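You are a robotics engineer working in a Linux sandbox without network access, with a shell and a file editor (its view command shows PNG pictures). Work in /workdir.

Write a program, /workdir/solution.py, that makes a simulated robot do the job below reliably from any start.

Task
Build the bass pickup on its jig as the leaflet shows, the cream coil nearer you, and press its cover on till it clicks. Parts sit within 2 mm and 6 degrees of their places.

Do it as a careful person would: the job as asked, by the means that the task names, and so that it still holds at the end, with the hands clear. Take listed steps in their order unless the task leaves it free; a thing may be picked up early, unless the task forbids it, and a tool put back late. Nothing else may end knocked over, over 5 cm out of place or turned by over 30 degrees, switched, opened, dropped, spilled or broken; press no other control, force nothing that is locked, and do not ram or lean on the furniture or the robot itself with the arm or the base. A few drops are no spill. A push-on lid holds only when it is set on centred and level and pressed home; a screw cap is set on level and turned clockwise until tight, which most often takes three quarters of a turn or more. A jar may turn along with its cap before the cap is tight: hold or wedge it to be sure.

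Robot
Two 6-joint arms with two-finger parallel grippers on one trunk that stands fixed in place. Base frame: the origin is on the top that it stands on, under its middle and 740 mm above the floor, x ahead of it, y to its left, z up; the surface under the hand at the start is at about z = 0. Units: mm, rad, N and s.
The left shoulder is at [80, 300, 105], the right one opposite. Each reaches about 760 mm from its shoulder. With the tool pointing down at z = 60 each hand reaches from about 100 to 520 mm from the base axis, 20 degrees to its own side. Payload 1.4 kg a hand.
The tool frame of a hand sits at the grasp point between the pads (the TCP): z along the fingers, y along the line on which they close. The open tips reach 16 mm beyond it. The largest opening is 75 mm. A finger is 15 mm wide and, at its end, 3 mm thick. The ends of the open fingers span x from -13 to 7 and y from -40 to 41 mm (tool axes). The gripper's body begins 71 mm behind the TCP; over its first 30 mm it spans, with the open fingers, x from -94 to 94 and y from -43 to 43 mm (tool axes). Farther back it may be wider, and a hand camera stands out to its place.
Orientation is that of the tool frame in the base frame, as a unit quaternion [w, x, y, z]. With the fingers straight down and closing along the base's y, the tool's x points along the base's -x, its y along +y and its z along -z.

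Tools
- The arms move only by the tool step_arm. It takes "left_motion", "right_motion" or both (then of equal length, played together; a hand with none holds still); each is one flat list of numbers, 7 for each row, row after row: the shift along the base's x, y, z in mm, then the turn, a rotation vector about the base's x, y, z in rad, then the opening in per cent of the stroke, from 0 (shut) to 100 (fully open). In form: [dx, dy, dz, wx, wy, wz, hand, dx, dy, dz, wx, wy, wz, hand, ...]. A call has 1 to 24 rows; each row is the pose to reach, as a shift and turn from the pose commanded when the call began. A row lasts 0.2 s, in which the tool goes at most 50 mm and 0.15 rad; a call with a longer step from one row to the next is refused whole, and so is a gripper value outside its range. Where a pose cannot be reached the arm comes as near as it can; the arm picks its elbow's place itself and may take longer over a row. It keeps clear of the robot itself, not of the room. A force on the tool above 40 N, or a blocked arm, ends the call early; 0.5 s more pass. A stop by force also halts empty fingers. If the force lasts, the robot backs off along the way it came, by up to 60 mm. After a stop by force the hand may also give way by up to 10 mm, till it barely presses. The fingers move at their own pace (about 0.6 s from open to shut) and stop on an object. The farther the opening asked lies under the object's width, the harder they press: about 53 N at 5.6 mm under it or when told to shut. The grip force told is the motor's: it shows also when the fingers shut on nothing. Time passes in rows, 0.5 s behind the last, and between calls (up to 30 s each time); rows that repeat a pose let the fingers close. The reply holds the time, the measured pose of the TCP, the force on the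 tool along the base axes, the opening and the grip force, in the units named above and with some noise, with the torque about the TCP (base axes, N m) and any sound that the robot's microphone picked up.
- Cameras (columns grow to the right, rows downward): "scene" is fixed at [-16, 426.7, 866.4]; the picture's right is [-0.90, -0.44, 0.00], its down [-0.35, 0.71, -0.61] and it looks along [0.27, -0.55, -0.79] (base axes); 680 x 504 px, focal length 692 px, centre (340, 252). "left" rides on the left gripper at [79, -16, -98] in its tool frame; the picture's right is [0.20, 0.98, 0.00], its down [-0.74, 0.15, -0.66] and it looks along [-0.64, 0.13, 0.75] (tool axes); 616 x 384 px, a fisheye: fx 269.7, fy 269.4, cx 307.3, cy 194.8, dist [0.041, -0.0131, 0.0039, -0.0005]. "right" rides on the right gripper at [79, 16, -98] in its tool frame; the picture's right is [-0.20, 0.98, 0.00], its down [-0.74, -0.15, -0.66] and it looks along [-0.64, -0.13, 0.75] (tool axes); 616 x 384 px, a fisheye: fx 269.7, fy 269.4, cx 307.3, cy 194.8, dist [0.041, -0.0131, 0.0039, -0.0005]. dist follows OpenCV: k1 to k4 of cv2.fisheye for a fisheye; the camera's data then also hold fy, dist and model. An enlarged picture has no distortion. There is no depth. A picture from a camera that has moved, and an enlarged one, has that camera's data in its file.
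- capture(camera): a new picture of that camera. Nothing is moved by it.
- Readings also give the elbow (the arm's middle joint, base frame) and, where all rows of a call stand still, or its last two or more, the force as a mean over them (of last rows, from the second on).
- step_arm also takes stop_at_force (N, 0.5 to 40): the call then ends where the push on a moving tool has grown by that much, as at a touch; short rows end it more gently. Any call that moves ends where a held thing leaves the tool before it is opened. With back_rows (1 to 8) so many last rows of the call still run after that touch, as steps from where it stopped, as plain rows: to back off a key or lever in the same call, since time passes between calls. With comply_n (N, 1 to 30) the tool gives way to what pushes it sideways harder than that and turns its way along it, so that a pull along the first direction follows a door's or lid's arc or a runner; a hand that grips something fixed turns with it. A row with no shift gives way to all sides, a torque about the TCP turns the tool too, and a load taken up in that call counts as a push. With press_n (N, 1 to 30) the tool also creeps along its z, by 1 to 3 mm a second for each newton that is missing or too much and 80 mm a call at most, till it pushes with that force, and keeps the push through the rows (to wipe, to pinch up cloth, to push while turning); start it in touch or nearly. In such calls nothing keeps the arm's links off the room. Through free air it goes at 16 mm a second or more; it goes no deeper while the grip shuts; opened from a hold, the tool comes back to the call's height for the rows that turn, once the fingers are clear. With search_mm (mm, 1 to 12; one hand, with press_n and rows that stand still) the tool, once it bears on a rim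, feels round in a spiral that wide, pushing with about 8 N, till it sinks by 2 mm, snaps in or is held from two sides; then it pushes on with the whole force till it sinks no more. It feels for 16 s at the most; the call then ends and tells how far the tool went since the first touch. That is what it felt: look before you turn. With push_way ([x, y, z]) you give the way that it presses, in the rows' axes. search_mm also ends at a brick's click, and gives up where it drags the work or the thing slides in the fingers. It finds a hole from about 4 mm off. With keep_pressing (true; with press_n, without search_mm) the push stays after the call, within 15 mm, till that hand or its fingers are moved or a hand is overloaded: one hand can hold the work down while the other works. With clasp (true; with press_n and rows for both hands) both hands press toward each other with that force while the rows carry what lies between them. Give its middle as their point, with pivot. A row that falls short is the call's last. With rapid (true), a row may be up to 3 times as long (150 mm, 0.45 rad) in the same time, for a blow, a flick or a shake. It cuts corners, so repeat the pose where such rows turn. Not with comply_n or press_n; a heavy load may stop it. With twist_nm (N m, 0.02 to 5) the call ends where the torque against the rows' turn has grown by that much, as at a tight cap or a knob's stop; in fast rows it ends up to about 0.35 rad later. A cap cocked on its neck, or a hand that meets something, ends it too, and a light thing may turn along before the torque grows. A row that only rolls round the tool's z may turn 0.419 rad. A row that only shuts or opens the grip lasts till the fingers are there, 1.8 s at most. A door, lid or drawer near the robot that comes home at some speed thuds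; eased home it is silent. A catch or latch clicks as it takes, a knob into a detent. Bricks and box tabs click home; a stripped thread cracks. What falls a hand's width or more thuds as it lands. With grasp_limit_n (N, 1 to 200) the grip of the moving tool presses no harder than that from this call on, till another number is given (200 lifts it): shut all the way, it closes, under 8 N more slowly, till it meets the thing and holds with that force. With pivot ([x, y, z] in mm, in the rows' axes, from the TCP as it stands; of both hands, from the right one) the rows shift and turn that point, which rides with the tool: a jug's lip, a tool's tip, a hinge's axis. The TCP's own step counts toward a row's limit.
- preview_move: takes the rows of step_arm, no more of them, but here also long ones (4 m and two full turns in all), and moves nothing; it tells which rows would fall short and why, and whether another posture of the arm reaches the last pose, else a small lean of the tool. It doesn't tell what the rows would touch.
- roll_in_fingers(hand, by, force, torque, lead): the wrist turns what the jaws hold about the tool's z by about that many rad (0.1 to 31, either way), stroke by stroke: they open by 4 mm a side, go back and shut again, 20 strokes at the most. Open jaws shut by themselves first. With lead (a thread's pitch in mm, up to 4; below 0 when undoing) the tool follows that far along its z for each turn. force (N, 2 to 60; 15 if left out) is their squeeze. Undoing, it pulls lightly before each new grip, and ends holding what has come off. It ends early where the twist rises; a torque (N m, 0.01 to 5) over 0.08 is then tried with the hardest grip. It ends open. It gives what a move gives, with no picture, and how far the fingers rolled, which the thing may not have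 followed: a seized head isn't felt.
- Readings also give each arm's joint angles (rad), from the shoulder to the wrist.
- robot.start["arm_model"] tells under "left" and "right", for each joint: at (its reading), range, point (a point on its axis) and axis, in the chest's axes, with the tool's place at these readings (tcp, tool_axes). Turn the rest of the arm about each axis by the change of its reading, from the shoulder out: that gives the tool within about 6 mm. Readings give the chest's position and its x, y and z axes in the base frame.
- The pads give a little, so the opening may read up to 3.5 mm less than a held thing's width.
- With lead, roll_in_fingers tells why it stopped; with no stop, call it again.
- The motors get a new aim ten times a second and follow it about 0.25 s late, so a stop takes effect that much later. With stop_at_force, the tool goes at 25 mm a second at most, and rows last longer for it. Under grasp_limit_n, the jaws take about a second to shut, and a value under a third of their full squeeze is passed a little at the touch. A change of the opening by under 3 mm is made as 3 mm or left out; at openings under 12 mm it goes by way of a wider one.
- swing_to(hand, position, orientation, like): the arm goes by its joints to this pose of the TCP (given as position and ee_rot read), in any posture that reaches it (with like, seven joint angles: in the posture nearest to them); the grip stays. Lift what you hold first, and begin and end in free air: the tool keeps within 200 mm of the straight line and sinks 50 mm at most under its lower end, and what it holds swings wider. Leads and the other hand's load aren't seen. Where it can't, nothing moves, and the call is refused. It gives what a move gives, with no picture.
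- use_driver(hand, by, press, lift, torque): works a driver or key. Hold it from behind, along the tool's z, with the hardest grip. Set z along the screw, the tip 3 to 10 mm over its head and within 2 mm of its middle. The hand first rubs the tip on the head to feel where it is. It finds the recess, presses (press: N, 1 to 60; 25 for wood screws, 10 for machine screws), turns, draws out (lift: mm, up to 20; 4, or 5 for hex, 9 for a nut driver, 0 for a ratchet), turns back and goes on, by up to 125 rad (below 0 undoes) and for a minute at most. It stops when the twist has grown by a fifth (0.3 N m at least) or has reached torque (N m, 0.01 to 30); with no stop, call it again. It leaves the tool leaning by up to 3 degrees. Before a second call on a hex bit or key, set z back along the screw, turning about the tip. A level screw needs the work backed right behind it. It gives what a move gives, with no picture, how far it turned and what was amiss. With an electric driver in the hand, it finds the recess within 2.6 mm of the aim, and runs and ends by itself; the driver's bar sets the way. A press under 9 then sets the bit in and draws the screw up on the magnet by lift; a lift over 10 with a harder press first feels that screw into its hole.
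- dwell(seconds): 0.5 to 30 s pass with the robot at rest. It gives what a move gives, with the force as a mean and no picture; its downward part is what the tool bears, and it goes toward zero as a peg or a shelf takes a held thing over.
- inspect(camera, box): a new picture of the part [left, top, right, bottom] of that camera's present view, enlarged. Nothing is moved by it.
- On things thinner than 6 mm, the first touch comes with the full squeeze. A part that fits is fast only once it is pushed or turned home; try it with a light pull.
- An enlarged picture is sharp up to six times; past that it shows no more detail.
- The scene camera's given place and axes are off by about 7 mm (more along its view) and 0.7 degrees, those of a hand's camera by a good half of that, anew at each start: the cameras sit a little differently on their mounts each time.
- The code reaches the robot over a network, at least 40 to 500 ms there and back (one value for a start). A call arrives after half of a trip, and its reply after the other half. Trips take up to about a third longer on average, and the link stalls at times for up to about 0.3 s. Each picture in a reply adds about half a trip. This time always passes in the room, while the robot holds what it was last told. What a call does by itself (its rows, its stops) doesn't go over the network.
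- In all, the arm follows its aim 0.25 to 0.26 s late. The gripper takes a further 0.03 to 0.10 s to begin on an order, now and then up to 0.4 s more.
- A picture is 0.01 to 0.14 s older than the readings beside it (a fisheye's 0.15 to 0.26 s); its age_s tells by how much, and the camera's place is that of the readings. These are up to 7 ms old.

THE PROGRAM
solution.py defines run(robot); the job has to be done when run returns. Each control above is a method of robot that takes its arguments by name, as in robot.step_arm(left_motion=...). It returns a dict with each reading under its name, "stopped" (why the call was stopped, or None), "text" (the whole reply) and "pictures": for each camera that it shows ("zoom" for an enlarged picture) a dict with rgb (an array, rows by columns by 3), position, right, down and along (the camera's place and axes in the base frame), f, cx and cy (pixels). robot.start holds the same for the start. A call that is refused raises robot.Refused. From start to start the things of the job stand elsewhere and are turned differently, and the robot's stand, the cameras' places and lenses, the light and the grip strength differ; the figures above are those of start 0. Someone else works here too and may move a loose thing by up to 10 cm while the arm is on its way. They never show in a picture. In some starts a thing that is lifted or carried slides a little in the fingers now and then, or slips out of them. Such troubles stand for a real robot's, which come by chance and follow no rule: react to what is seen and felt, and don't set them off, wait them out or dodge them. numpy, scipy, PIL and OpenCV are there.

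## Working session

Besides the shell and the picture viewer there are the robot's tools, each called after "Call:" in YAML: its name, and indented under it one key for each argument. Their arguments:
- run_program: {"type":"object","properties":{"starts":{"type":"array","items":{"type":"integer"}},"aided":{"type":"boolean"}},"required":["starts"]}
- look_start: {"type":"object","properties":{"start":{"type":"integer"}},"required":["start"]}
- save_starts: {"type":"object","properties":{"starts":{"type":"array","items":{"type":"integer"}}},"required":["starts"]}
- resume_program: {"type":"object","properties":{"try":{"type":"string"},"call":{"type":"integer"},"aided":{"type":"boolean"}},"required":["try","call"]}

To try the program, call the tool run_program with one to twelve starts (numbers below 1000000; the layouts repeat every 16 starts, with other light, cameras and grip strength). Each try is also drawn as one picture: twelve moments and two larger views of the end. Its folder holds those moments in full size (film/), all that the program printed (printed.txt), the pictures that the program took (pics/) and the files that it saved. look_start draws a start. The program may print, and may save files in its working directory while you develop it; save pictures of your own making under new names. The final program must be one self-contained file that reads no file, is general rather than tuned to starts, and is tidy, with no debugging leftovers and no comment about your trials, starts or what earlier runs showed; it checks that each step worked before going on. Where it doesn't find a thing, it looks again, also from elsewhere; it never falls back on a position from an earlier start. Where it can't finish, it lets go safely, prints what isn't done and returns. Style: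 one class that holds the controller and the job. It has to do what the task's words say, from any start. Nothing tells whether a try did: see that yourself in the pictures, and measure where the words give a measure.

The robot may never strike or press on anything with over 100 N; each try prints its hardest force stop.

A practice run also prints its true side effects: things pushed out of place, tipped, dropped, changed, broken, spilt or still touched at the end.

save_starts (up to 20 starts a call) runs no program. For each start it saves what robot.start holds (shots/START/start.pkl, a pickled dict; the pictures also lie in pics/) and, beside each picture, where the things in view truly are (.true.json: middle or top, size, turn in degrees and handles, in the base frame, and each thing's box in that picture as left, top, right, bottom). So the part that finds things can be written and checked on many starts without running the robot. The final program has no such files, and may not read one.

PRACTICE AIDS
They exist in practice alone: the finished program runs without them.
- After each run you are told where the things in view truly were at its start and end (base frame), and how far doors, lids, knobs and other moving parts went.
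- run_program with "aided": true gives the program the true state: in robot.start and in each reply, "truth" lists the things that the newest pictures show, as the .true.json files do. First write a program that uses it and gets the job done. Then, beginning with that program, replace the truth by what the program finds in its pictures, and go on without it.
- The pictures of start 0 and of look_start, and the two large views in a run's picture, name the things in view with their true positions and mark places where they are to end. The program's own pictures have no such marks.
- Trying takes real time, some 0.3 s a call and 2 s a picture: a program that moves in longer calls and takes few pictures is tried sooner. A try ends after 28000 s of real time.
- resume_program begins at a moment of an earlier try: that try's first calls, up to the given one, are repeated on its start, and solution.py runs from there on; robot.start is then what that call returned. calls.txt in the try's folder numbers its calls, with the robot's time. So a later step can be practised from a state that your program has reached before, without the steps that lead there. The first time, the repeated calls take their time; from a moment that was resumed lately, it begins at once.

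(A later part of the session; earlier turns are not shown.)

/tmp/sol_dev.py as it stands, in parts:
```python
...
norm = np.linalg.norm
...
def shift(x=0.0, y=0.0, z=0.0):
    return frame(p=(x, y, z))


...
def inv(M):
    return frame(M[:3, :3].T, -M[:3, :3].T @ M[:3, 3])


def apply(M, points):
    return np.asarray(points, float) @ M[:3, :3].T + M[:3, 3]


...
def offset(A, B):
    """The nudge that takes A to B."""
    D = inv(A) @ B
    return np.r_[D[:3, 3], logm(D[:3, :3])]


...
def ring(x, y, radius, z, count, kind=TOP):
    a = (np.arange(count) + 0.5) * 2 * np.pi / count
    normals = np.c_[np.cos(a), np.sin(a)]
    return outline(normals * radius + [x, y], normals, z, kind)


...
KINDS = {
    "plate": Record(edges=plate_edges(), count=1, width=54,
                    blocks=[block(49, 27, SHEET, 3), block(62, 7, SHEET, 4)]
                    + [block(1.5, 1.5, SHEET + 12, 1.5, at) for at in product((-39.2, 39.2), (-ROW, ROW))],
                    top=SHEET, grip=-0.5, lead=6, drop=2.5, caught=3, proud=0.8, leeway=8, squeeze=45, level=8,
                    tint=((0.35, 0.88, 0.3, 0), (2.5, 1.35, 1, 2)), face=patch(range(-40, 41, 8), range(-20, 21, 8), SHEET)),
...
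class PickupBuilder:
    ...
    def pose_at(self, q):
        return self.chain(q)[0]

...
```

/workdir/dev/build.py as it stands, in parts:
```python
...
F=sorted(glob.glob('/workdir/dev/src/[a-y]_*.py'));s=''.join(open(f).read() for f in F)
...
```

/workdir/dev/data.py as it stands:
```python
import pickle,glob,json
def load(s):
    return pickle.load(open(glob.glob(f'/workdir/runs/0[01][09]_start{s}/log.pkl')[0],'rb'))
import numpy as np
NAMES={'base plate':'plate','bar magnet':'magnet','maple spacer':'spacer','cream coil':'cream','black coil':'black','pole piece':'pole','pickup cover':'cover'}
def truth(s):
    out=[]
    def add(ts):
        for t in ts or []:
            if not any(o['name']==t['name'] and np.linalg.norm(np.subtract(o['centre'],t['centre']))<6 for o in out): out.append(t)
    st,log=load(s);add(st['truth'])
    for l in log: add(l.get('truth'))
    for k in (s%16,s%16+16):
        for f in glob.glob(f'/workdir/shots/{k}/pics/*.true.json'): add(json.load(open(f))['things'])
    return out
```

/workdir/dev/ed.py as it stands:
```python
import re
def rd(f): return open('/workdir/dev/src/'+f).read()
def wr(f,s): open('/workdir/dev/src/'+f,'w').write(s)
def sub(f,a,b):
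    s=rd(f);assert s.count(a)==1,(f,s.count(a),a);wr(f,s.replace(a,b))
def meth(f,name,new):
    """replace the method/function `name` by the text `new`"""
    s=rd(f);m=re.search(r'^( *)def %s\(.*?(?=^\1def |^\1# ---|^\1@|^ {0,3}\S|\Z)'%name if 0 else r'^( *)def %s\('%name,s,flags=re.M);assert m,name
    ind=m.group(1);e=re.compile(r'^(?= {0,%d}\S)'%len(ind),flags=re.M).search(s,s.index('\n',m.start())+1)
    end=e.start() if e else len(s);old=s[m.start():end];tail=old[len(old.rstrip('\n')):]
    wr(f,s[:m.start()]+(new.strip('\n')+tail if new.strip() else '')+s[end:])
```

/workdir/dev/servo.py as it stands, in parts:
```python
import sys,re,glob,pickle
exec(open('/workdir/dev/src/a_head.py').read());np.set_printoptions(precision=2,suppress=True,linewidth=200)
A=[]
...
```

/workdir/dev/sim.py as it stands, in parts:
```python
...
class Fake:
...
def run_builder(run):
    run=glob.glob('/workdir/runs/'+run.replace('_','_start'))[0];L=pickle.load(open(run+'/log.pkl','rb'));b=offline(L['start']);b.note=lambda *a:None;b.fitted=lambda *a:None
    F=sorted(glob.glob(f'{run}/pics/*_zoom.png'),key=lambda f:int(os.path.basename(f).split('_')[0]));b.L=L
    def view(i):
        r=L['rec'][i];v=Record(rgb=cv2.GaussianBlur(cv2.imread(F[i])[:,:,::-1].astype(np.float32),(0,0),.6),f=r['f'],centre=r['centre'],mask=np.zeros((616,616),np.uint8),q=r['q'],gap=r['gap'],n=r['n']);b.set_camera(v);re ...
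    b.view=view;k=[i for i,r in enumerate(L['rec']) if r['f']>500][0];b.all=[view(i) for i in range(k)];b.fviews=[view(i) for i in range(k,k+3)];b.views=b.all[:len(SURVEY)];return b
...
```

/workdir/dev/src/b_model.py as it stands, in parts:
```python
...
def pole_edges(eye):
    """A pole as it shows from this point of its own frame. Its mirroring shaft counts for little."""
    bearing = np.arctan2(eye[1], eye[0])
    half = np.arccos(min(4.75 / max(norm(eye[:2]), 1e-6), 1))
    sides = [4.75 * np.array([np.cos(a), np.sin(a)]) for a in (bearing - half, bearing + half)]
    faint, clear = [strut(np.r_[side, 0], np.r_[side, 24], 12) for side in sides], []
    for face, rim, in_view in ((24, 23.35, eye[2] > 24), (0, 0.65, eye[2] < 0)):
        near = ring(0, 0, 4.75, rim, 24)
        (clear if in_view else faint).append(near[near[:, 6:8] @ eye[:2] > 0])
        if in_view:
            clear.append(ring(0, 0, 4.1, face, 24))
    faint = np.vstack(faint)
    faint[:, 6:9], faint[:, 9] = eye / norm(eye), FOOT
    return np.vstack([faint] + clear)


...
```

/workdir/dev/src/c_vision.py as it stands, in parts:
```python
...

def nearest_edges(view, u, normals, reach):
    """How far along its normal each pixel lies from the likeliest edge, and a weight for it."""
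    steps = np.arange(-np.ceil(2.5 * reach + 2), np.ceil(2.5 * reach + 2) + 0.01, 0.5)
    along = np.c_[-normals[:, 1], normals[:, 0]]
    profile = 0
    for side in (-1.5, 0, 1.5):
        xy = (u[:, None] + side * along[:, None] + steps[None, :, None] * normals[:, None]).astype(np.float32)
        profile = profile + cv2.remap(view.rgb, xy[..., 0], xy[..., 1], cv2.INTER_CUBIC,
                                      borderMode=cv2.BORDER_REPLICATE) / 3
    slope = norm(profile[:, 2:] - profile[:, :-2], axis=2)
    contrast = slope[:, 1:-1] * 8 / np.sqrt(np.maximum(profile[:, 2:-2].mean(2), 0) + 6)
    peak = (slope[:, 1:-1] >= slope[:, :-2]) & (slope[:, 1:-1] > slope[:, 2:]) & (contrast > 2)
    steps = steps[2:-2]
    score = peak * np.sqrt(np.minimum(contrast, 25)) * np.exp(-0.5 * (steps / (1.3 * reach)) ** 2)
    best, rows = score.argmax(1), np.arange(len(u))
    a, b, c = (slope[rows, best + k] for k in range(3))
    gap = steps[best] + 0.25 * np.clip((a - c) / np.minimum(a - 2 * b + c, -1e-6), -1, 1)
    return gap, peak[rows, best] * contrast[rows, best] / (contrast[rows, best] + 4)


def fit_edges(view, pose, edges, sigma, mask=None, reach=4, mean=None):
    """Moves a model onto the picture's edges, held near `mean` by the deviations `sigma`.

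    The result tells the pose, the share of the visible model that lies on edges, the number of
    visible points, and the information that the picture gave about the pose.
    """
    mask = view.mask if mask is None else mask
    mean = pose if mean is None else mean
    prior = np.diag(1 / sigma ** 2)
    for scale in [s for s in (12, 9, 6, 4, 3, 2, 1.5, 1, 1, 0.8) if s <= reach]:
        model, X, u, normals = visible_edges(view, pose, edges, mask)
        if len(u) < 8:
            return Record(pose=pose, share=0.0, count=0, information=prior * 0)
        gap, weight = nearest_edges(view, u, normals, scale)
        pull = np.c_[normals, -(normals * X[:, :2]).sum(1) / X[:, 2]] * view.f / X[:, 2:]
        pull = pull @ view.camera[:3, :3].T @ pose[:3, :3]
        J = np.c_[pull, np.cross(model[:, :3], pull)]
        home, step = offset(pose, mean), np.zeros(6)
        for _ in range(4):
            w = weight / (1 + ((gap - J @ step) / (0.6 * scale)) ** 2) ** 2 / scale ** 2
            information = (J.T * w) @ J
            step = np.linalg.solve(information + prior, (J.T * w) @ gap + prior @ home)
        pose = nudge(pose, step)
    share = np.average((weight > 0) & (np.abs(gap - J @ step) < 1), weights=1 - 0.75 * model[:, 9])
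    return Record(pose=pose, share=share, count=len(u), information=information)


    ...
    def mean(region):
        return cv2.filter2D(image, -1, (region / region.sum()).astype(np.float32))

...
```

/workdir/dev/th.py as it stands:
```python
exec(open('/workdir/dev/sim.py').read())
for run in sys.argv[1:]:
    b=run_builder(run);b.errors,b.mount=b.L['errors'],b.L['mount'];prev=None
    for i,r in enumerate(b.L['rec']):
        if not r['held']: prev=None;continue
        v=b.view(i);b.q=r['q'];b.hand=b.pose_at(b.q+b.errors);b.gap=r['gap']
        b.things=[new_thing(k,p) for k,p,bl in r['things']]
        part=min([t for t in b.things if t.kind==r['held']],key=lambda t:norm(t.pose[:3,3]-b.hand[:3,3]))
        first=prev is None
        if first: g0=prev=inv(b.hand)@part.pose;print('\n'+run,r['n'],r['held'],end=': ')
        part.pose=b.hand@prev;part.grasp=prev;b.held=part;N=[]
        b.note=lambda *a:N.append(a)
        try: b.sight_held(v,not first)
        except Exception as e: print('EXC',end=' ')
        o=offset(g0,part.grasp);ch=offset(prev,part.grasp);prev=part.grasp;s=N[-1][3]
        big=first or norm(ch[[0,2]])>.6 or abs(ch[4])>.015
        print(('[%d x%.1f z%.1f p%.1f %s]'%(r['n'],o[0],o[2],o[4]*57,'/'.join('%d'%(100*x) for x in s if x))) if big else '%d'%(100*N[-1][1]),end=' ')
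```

View /workdir/v/s.png

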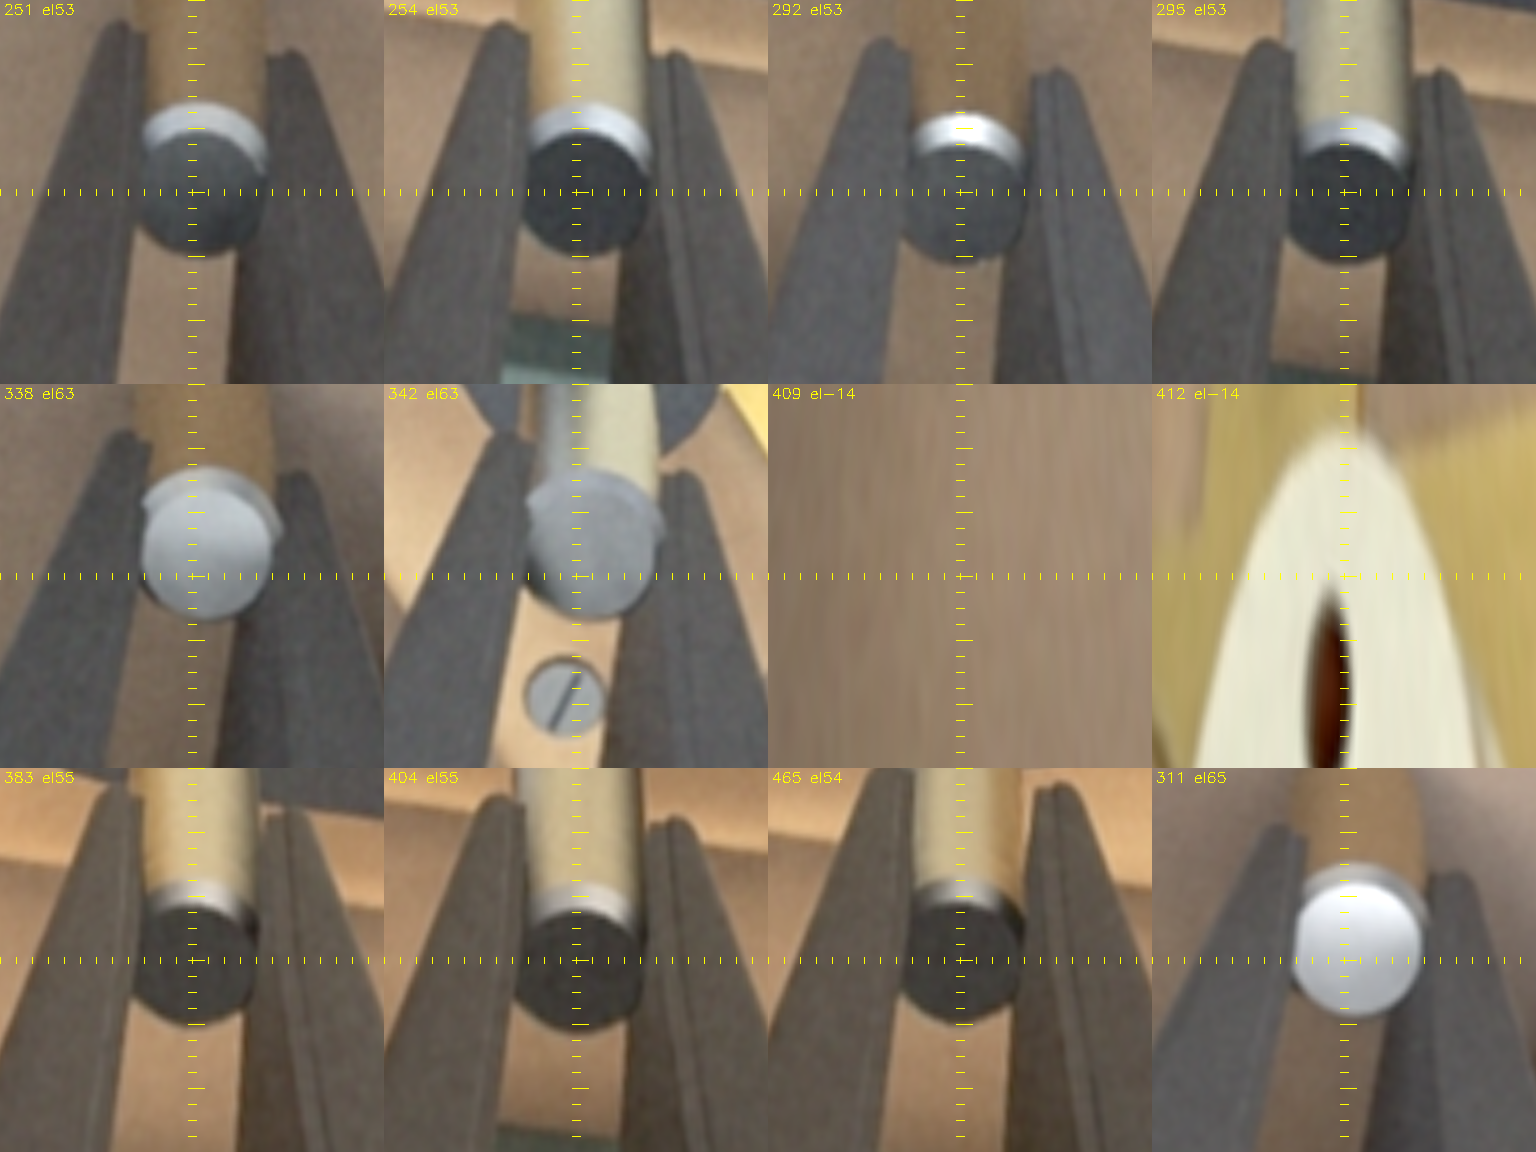

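```bash
cd /workdir; cat > /tmp/e3.py <<'EOF'
exec(open('/workdir/dev/ed.py').read())
sub('a_head.py','((24, 23.35, eye[2] > 24), (0, 0.65, eye[2] < 0))','((24, 23.05, eye[2] > 24), (0, 0.95, eye[2] < 0))')
sub('a_head.py','ring(0, 0, 4.1, face, 24)','ring(0, 0, 3.85, face, 24)')
EOF
python3 /tmp/e3.py; sed -i "s/key=lambda t:norm(t.pose\[:3,3\]-b.hand\[:3,3\]))/key=lambda t:norm(apply(t.pose,(0,0,KINDS[t.kind].grip))-b.hand[:3,3]))/" dev/th.py; python3 dev/th.py 018_97 016_81 016_86 016_83 016_90| grep pole | cut -c1-200
```

```text
018_97 251 pole: [251 x0.1 z0.0 p-0.0 64/63] [254 x1.5 z0.3 p-4.7 64/68/84] 68 68 77 85 
018_97 292 pole: [292 x0.3 z0.1 p0.0 82/66] 72 66 75 74 
018_97 315 pole: [315 x0.0 z0.0 p-0.0 63/50] 72 75 [322 x-0.7 z-1.3 p5.0 67/74/84] 
018_97 338 pole: [338 x-1.7 z0.0 p0.0 36/80] [342 x-2.1 z0.5 p0.9 59/58/79] 77 81 75 76 [354 x-1.5 z-0.7 p-2.6 83/82/100] 
018_97 370 pole: [370 x-0.0 z0.0 p-0.1 88/58] 77 89 
018_97 389 pole: [389 x-0.1 z-0.0 p-0.1 61/58] [392 x1.0 z-0.0 p-0.1 52/67/69] 70 62 
018_97 409 pole: [409 x3.5 z0.0 p0.0 64/72] [412 x-0.1 z0.0 p0.1 44/71/78] 68 70 
018_97 450 pole: [450 x2.8 z-0.0 p0.0 57/62] [453 x-0.1 z-0.0 p-0.0 51/94] 75 75 70 72 72 [469 x0.3 z-0.9 p-0.3 71/62/93] 87 
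016_81 239 pole: [239 x0.4 z-0.0 p-0.0 62/69] 66 64 [247 x2.0 z0.2 p-4.8 66/48/90] 59 78 91 75 
016_81 269 pole: [269 x-0.3 z-0.0 p-0.1 50/51] [272 x-1.7 z0.8 p4.0 64/67/85] 70 [276 x-2.9 z0.9 p4.0 57/82/80] [279 x-1.7 z0.8 p4.0 76/100] 
016_81 290 pole: [290 x-0.1 z-0.0 p-0.0 62/51] [293 x1.5 z0.0 p0.0 60/66/68] [295 x1.4 z-2.1 p0.5 47/60/80] 67 [300 x-0.2 z-2.1 p0.5 75/84/91] 
016_81 311 pole: [311 x-1.0 z0.0 p0.0 52/73] 85 88 73 [321 x0.3 z-5.3 p-4.8 60/68/88] 
016_81 335 pole: [335 x2.0 z0.0 p-0.0 42/72] 84 74 [342 x0.3 z0.5 p4.3 70/71/93] [345 x0.3 z-1.2 p9.2 69/68/85] 81 79 79 78 70 
016_81 374 pole: [374 x-2.5 z0.0 p0.0 18/62] 68 62 66 [384 x-3.9 z-0.2 p4.8 64/61/81] 68 59 72 59 75 
016_81 415 pole: [415 x-0.9 z0.0 p0.0 53/68] 71 71 69 72 70 72 66 66 [436 x-1.5 z-0.4 p2.9 65/51/81] 81 
016_81 456 pole: [456 x0.4 z0.1 p0.0 80/77] 70 69 67 [466 x-1.4 z-0.2 p5.8 67/56/83] 78 67 [472 x-1.8 z-1.6 p11.2 64/50/83] 91 77 81 66 
016_81 501 pole: [501 x2.9 z-0.0 p-0.0 55/64] [504 x1.3 z0.0 p0.0 56/79/80] 70 69 69 67 [515 x2.9 z0.1 p0.1 69/79/72] [517 x1.5 z-0.3 p0.8 61/67/91] 78 75 81 [527 x0.2 z-0.5 p4.9 68/54/84] 
016_81 546 pole: [546 x-1.9 z0.0 p0.0 47/64] [549 x-0.7 z0.0 p-0.1 56/72/70] 65 69 67 69 69 72 66 71 
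016_81 585 pole: [585 x-0.2 z-0.0 p-0.1 77/59] 72 70 [593 x1.4 z-0.0 p-0.0 71/81/77] [595 x-0.2 z-0.0 p-0.1 54/70/71] 70 70 68 70 68 67 
016_86 380 pole: [380 x0.0 z0.0 p0.0 71/62] [383 x-0.7 z-1.3 p4.9 57/69/91] 88 92 [390 x2.2 z-1.6 p4.9 61/85] 
016_86 401 pole: [401 x0.2 z0.0 p0.0 77/76] [404 x3.5 z0.0 p0.0 69/77/85] [406 x4.0 z-2.1 p-5.1 53/63/87] 97 98 92 89 [418 x3.0 z-5.9 p-0.0 71/66/93] 
016_86 429 pole: [429 x0.9 z-0.0 p-0.0 59/71] 97 83 86 89 79 82 92 89 86 
016_86 462 pole: [462 x-2.8 z-0.0 p-0.0 65/71] [465 x0.6 z-0.0 p-0.1 36/64/64] [467 x-0.7 z-1.4 p4.6 55/67/88] 78 [472 x-0.4 z-4.8 p5.0 64/80/93] 
016_86 493 pole: [493 x1.3 z-0.0 p-0.0 47/86] 88 86 91 91 88 86 78 94 71 88 76 88 81 
016_86 539 pole: [539 x0.9 z-0.0 p0.0 43/51] [542 x-0.7 z-0.0 p-0.1 66/89] 84 84 78 78 90 91 73 
016_86 575 pole: [575 x2.0 z-0.0 p-0.1 59/87] 88 [580 x1.4 z-1.5 p4.8 76/48/92] 84 83 75 86 81 82 79 
016_86 613 pole: [613 x-2.0 z-0.0 p-0.1 50/64] [616 x-0.9 z0.1 p-0.6 45/74/84] 89 89 85 86 84 [630 x0.4 z0.2 p-0.5 59/93] [632 x1.8 z0.4 p-4.4 75/66/91] 89 88 77 
016_86 658 pole: [658 x0.9 z-0.0 p-0.1 72/87] 78 79 79 89 84 [673 x2.3 z0.3 p-3.6 84/68/100] 88 92 
016_86 694 pole: [694 x-0.1 z-0.0 p-0.0 66/51] 72 76 77 [704 x1.0 z-3.9 p-4.8 75/78/93] 89 [708 x0.1 z-4.0 p-4.8 64/77/82] 76 [712 x0.1 z-7.8 p-1.0 51/68/85] 67 [717 x1.3 z-7.4 p-5.6 64/68/82] 79 69 7
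016_83 367 pole: [367 x-0.1 z-0.0 p0.0 66/60] 67 [372 x1.5 z0.0 p0.1 63/75/63] [374 x-0.2 z0.0 p0.1 60/73/77] 68 
016_83 390 pole: [390 x0.1 z0.0 p-0.0 68/70] 81 82 [397 x1.1 z-1.6 p-0.9 71/67/87] [400 x-0.1 z-1.6 p-0.9 76/84/84] 
016_83 411 pole: [411 x-0.7 z0.0 p0.1 43/68] [414 x-0.1 z0.0 p0.1 62/71/77] 71 63 [421 x-1.9 z0.0 p0.1 46/84/85] 
016_83 433 pole: [433 x-0.1 z-0.0 p-0.0 72/72] 67 [439 x1.0 z0.3 p-4.3 66/68/84] 84 74 82 75 
016_83 461 pole: [461 x0.1 z-0.0 p0.0 60/59] 91 92 87 95 86 86 
016_83 527 pole: [527 x-1.2 z-0.0 p0.0 42/54] 
016_83 539 pole: [539 x-0.0 z0.0 p0.0 81/70] 61 66 65 [549 x0.7 z-6.6 p-3.4 52/65/80] 63 70 [555 x2.8 z-8.0 p-9.9 48/64/76] 68 [560 x4.3 z-7.8 p-9.9 43/50/56] 45 [564 x7.8 z-7.2 p-9.9 35/45/54] 41 [56
016_83 585 pole: [585 x-1.6 z-0.0 p0.0 43/50] [588 x0.1 z-0.0 p0.0 32/60/58] [590 x-0.9 z0.4 p5.4 41/50/77] 62 75 80 83 70 77 70 78 78 75 77 
016_83 633 pole: [633 x-0.3 z-0.1 p-0.1 63/53] 64 64 80 71 74 72 63 [652 x-1.0 z-1.7 p5.6 54/63/85] 79 
016_90 304 pole: [304 x0.0 z0.0 p0.0 62/56] 68 90 67 [314 x-1.3 z0.1 p-0.0 75/90] 
016_90 325 pole: [325 x-1.1 z0.0 p0.0 60/71] [328 x0.4 z0.0 p-0.0 47/100] 85 70 
016_90 344 pole: [344 x-0.1 z-0.0 p-0.0 50/52] [347 x1.6 z0.0 p-0.1 54/74/65] [349 x0.4 z-1.6 p4.6 58/58/73] 60 70 77 58 74 77 64 [368 x0.7 z-5.2 p5.2 60/72/83] 
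016_90 379 pole: [379 x1.3 z-0.0 p-0.0 42/76] 70 68 70 80 
016_90 400 pole: [400 x1.6 z0.0 p0.0 23/58] 76 [405 x3.0 z0.0 p0.1 52/71/81] [407 x1.5 z0.1 p0.1 45/70/71] [410 x-2.3 z0.1 p0.1 45/66/72] 
016_90 421 pole: [421 x-2.5 z0.0 p0.0 23/65] 71 65 68 66 
016_90 443 pole: [443 x0.2 z0.0 p-0.0 68/72] 65 72 [451 x1.9 z0.2 p-4.4 84/58/100] 
016_90 462 pole: [462 x0.1 z0.0 p0.0 60/55] 63 [467 x0.3 z-1.9 p0.1 65/68/86] [469 x1.6 z-1.8 p0.0 55/69/75] 69 71 71 70 71 [484 x1.4 z-3.3 p4.1 66/69/86] 
016_90 500 pole: [500 x0.0 z0.0 p0.0 62/59] 85 67 [508 x-0.8 z0.1 p0.2 63/75/80] 65 66 70 77 [519 x2.2 z0.1 p-0.1 60/68/76] [521 x0.8 z0.1 p-0.1 64/85] 61 [525 x-0.8 z-0.3 p4.6 59/59/75] 71 [530 x2.7 
016_90 571 pole: [571 x0.3 z0.1 p0.1 54/45] [574 x1.0 z-0.4 p-0.6 60/56/85] 69 76 69 69 69 69 69 70 70 70 
016_90 613 pole: [613 x0.0 z-0.0 p0.0 65/62] 57 61 61 [623 x1.8 z0.1 p0.2 60/83/73] 67 [627 x0.3 z-0.4 p4.5 51/67/78] [630 x-1.5 z-0.4 p8.9 60/60/84] 78 80 65 71 
016_90 684 pole: [684 x0.0 z-0.0 p-0.0 59/54] [687 x1.7 z-0.0 p-0.0 50/60/64] 71 [691 x2.8 z-6.1 p-5.4 32/52/71] [693 x4.6 z-5.9 p-5.3 41/49/55] [696 x1.8 z-6.2 p-5.3 57/79/77] [698 x-0.0 z-6.4 p-5.3 Traceback (most recent call last):
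  File "/tmp/e3.py", line 2, in <module>
    sub('a_head.py','((24, 23.35, eye[2] > 24), (0, 0.65, eye[2] < 0))','((24, 23.05, eye[2] > 24), (0, 0.95, eye[2] < 0))')
    ~~~^^^^^^^^^^^^^^^^^^^^^^^^^^^^^^^^^^^^^^^^^^^^^^^^^^^^^^^^^^^^^^^^^^^^^^^^^^^^^^^^^^^^^^^^^^^^^^^^^^^^^^^^^^^^^^^^^^^^^
  File "<string>", line 5, in sub
AssertionError: ('a_head.py', 0, '((24, 23.35, eye[2] > 24), (0, 0.65, eye[2] < 0))')
```

```bash
cd /workdir; sed -i "s/a_head.py/b_model.py/" /tmp/e3.py; python3 /tmp/e3.py; python3 dev/th.py 018_97 016_81 016_86 | grep pole | cut -c1-150
```

```text
018_97 251 pole: [251 x-0.0 z0.0 p-0.0 83/60] 91 85 [260 x-0.6 z0.5 p0.3 83/54/98] 89 93 
018_97 292 pole: [292 x0.5 z0.1 p0.1 97] 91 89 100 93 
018_97 315 pole: [315 x0.2 z0.0 p0.1 90/53] 97 94 89 
018_97 338 pole: [338 x-1.7 z0.0 p0.0 30/87] 69 83 80 94 95 95 
018_97 370 pole: [370 x0.1 z0.0 p0.1 91/57] 100 100 
018_97 389 pole: [389 x-0.3 z-0.1 p-0.1 98] 100 100 100 
018_97 409 pole: [409 x0.1 z0.0 p0.0 92] 97 91 94 
018_97 450 pole: [450 x-0.0 z0.0 p-0.0 95] 100 100 100 97 100 100 98 98 
016_81 239 pole: [239 x-1.3 z-0.0 p-0.1 57/78] [242 x0.4 z0.0 p-0.1 52/90] 84 96 85 87 83 100 
016_81 269 pole: [269 x-0.5 z-0.1 p-0.1 82/65] 86 85 88 100 
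016_81 290 pole: [290 x0.1 z0.0 p0.0 86/50] 95 93 95 100 
016_81 311 pole: [311 x-1.0 z0.0 p0.0 48/77] 81 73 75 81 
016_81 335 pole: [335 x2.3 z-0.0 p-0.0 65/81] 85 [340 x1.5 z0.4 p1.0 84/51/100] 98 100 98 98 98 98 98 
016_81 374 pole: [374 x-2.1 z-0.0 p-0.0 4/89] 93 90 91 93 98 97 87 93 95 
016_81 415 pole: [415 x-0.4 z-0.1 p-0.1 87/69] 98 94 97 98 100 97 95 95 95 95 
016_81 456 pole: [456 x0.5 z0.1 p0.1 92] 100 98 98 96 98 96 98 98 97 97 98 
016_81 501 pole: [501 x1.5 z0.0 p0.0 55/75] [504 x0.7 z0.7 p1.0 81/53/98] 98 98 98 100 98 94 97 98 100 95 
016_81 546 pole: [546 x-0.4 z-0.1 p-0.1 94] 95 94 98 97 97 97 100 94 98 
016_81 585 pole: [585 x-0.0 z0.0 p0.0 91/58] 95 94 98 98 98 94 97 100 95 95 
016_86 380 pole: [380 x0.3 z0.0 p0.0 95] 100 100 95 100 
016_86 401 pole: [401 x0.3 z0.1 p0.2 95] 93 95 97 97 92 98 93 
016_86 429 pole: [429 x1.1 z-0.0 p0.0 58/89] 93 95 96 97 96 98 93 95 100 
016_86 462 pole: [462 x0.1 z0.0 p0.0 89/70] 85 88 86 93 
016_86 493 pole: [493 x1.5 z0.0 p0.0 63/95] 88 91 87 91 85 84 88 85 90 90 89 92 98 
016_86 539 pole: [539 x-0.4 z-0.1 p-0.1 98] 97 98 92 90 90 95 92 96 
016_86 575 pole: [575 x2.2 z0.0 p0.1 61/98] 98 94 100 98 98 93 92 94 96 
016_86 613 pole: [613 x-0.6 z-0.1 p-0.1 98] 100 100 100 94 91 92 100 92 94 90 100 
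016_86 658 pole: [658 x1.1 z0.0 p0.0 68/97] 95 96 91 96 100 100 100 93 
016_86 694 pole: [694 x0.1 z0.0 p-0.0 90/57] 83 84 85 88 83 91 92 85 88 87 85 81 83 
```

```bash
cd /workdir; cat > /tmp/t.py <<'EOF'
exec(open('/workdir/dev/sim.py').read())
src=open('/workdir/dev/src/c_vision.py').read()
import re
body=src[src.index('def nearest_edges'):src.index('def fit_edges')]
def setg(g):
    s=body.replace("    a, b, c = (slope[rows","    lin = np.maximum(profile, 1) ** %f\n    slope = norm(lin[:, 2:] - lin[:, :-2], axis=2)\n    for _ in range(2):\n        best = np.clip(best + np.argmax([slope[rows, best + k] for k in range(3)], axis=0) - 1, 0, len(steps) - 1)\n    a, b, c = (slope[rows"%g).replace("peak[rows, best] *","(score.max(1) > 0) *")
    exec(s,globals())
R={}
for run in('018_97','018_99','016_81','016_86','016_90'):
    b=run_builder(run);b.errors,b.mount=b.L['errors'],b.L['mount'];g=None
    for i,r in enumerate(b.L['rec']):
        if not r['held']: g=None;continue
        b.hand=b.pose_at(r['q']+b.errors);k=r['held']
        if g is None: g=inv(b.hand)@min([p for kk,p,bl in r['things'] if kk==k],key=lambda p:norm(apply(p,(0,0,KINDS[k].grip))-b.hand[:3,3]));c=0
        c+=1
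        if c>2 or k=='pole': continue
        v=b.view(i);P=b.hand@g;o=[]
        for gam in(1,1.6,2.2):
            setg(gam);F=[]
            for x,z in product((-2.5,0,2.5),(0,2)):
                f=fit_edges(v,P@shift(x,0,z),KINDS[k].edges,np.r_[3,.3,3,np.radians([.6,.3,.3])],reach=3);F.append(f)
            f=max(F,key=lambda f:f.share);o.append((offset(P,f.pose)[2],f.share))
        R.setdefault(k,[]).append(o)
for k,o in R.items():
    o=np.array(o);print(k,len(o),'z med',np.median(o[:,:,0],0),'sd',np.std(o[:,:,0],0),'share',o[:,:,1].mean(0)); print('    ',o[:,0,0],'\n    ',o[:,2,0])
EOF
python3 /tmp/t.py; grep -h -B6 felt runs/018_start9*/notes.txt | grep -E 'felt|==' | cut -c1-80
```

```text
plate 10 z med [ 0.03 -0.01 -0.09] sd [0.94 0.95 0.98] share [0.98 0.98 0.98]
     [-0.03 -0.14  0.11  0.03  0.1   0.04  2.26  2.32 -0.09 -0.28] 
     [-0.2  -0.22 -0.    0.16 -0.1  -0.07  2.12  2.46 -0.27 -0.32]
magnet 10 z med [0.29 0.41 0.51] sd [0.53 0.56 0.61] share [0.96 0.95 0.94]
     [-0.13 -0.01  0.51  0.68  0.07  0.06  0.88  1.09 -0.45  1.17] 
     [ 0.13  0.22  0.76  0.87  0.09  0.26  1.1   1.37 -0.32  1.68]
spacer 27 z med [0.88 0.74 0.41] sd [0.73 0.94 0.92] share [0.96 0.98 0.98]
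     [ 1.1   0.62  0.76  1.04  0.45  1.53  0.73  0.6   0.55  0.56  0.7   0.88  2.02  2.21 -0.25 -0.43  1.01  0.16  0.65 -0.67  2.17  1.65  1.25  1.31  1.76  1.6   1.59] 
     [ 0.36 -0.5   0.13  0.68 -0.47 -0.27 -0.03  0.81  0.41  0.24  0.43  1.13  1.55  1.01  2.18 -0.22 -1.31 -1.31 -0.74 -1.27 -0.3   1.19  1.21  1.56  1.63  0.59  0.62]
black coil 8 z med [0.12 0.27 0.42] sd [0.25 0.23 0.22] share [0.95 0.92 0.89]
     [ 0.31  0.23  0.46  0.42 -0.14 -0.26  0.02  0.02] 
     [0.53 0.46 0.69 0.62 0.13 0.19 0.38 0.06]
cream coil 8 z med [1.47 1.36 1.27] sd [1.09 1.06 1.07] share [0.98 0.97 0.96]
     [3.01 2.96 1.95 1.95 0.   0.12 0.93 0.99] 
     [ 2.66  2.69  1.7   1.65 -0.23 -0.14  0.64  0.89]
cover 4 z med [0.66 0.72 0.47] sd [0.56 0.49 1.05] share [0.85 0.85 0.85]
     [0.91 1.71 0.28 0.42] 
     [ 1.02 -1.71  0.38  0.56]
70 felt 0.25 [1.5 2.3 3.2]
109 felt 0.18 [-2.  -0.8  1.3]
160 felt -0.07 [1.6 0.6 4.1]
223 felt -1.27 [-0.6 -1.8  2.6]
72 felt 0.67 [0.5 0.8 2.8]
113 felt -2.15 [3.7 0.4 4.7]
155 felt -2.58 [2.5 1.3 2.8]
197 felt -4.97 [ 0.5 -0.8  3.5]
199 SETBACK the spacer was not felt where it was seen
208 felt -4.50 [2.4 1.5 3.4]
210 SETBACK the spacer was not felt where it was seen
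219 felt -5.17 [-1.  -1.2  3.5]
221 SETBACK the spacer was not felt where it was seen
230 felt -5.58 [ 0.  -0.5  2.4]
232 SETBACK the spacer was not felt where it was seen
241 felt -5.80 [0.7 0.8 4.2]
243 SETBACK the spacer was not felt where it was seen
252 felt -6.35 [-0.7  0.3  2.8]
254 SETBACK the spacer was not felt where it was seen
263 felt -6.20 [-0.2  0.1  4.2]
265 SETBACK the spacer was not felt where it was seen
```

```bash
cd /workdir; awk '/== cream/{f=1} /== pole/{f=0} f' runs/018_start97/notes.txt | cut -c1-130 | grep -v 'fit plate\|fit build'; python3 dev/show.py 018_97 -s530 -b100,60,520,480 217 219 231 234 238 243
```

```text
214 == cream coil [292.08 -22.12   1.37] 0.43 379.70
214 plan 1.70 0.43 164.53 38 3.15
217   fit cream coil 1.00 188 [ 1.8  -0.69  1.7  -0.78  0.07  0.28]
217 track 1.00
219   fit cream coil 0.95 189 [-0.2   0.77 -0.97  0.52 -0.21 -0.23]
219 track 0.95
223   touch 2 13.88 [-0.6 -1.8  2.6]
223 felt -1.27 [-0.6 -1.8  2.6]
227 down [ 0.48 -0.15 -0.83] [1.1 2.6 0.2]
228 down [ 0.57 -0.17 -0.93] [ 1.  -0.3  0. ]
229 down [0.14 0.68 0.44] [ 1.6  1.7 -1.1]
230 grip 20.50 32.00
230 grasp [ 0.    1.32  0.    0.38 -0.    0.2 ]
231   fit cream coil 0.58 161 [-0.17 -0.03  0.01  0.17 -0.    0.08]
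231   fit cream coil 0.44 162 [-3.36 -0.02 -0.01  0.1   0.02  0.  ]
231   fit cream coil 0.63 160 [-0.42 -0.04  0.07  0.14 -0.18 -0.01]
231   fit cream coil 0.65 159 [ 1.   -0.08  0.14  0.21 -0.53 -0.2 ]
231   fit cream coil 0.43 162 [ 2.89  0.02 -0.03  0.01  0.01  0.1 ]
231   fit cream coil 0.97 160 [-1.6   0.1   3.    0.26  0.08  0.05]
231   fit cream coil 0.97 159 [-1.58  0.09  2.98  0.23  0.06  0.05]
231 held 0.97 [-1.6   0.1   3.    0.26  0.08  0.05]
234   fit cream coil 0.99 160 [-0.01  0.01  0.01  0.1   0.01  0.02]
234 held 0.99 [-0.01  0.01  0.01  0.1   0.01  0.02]
234 aim [ 1.22  1.47 31.7  -0.23  0.29  0.39] 1.57
236   fit cream coil 0.99 160 [0.   0.02 0.   0.11 0.   0.  ]
236 held 0.99 [0.   0.02 0.   0.11 0.   0.  ]
236 aim [-2.17 -0.61  9.87 -0.44 -0.07 -0.43] 2.23
238   fit cream coil 1.00 160 [-0.02  0.01  0.02  0.03  0.    0.02]
238 held 1.00 [-0.02  0.01  0.02  0.03  0.    0.02]
238 aim [-0.42 -0.44 10.32  0.16 -0.08 -0.25] 0.71
240 at [-0.2   0.13  4.03 -0.01  0.08  0.23] [0.5 0.8 4.9]
240 HEIGHT 4.03 [0.5 0.8 4.9]
243   fit cream coil 0.98 188 [ 0.57 -0.03  0.8   0.48  0.12 -0.12]
243   fit cream coil 0.97 188 [ 0.01  0.01  0.02  0.06 -0.01  0.  ]
243   fit cream coil 0.98 188 [ 0.64 -0.04 -1.09  0.46  0.04 -0.12]
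243   fit cream coil 0.97 188 [-0.01  0.01 -0.01  0.06  0.01  0.  ]
243   fit cream coil 0.97 188 [ 0.72 -0.08 -2.97  0.36 -0.04 -0.14]
243   fit cream coil 0.97 188 [-0.03  0.02 -0.05  0.05  0.03  0.01]
243   fit cream coil 0.45 188 [ 0.55 -0.23 -0.28  0.12 -0.38 -0.22]
243   fit cream coil 0.44 188 [ 0.01 -0.    0.01  0.01 -0.06  0.01]
243 SEAT [ 0.58 -0.02  0.82  0.54  0.11 -0.12] 0.60 1.00 [0.97 0.96 0.95 0.41]
```

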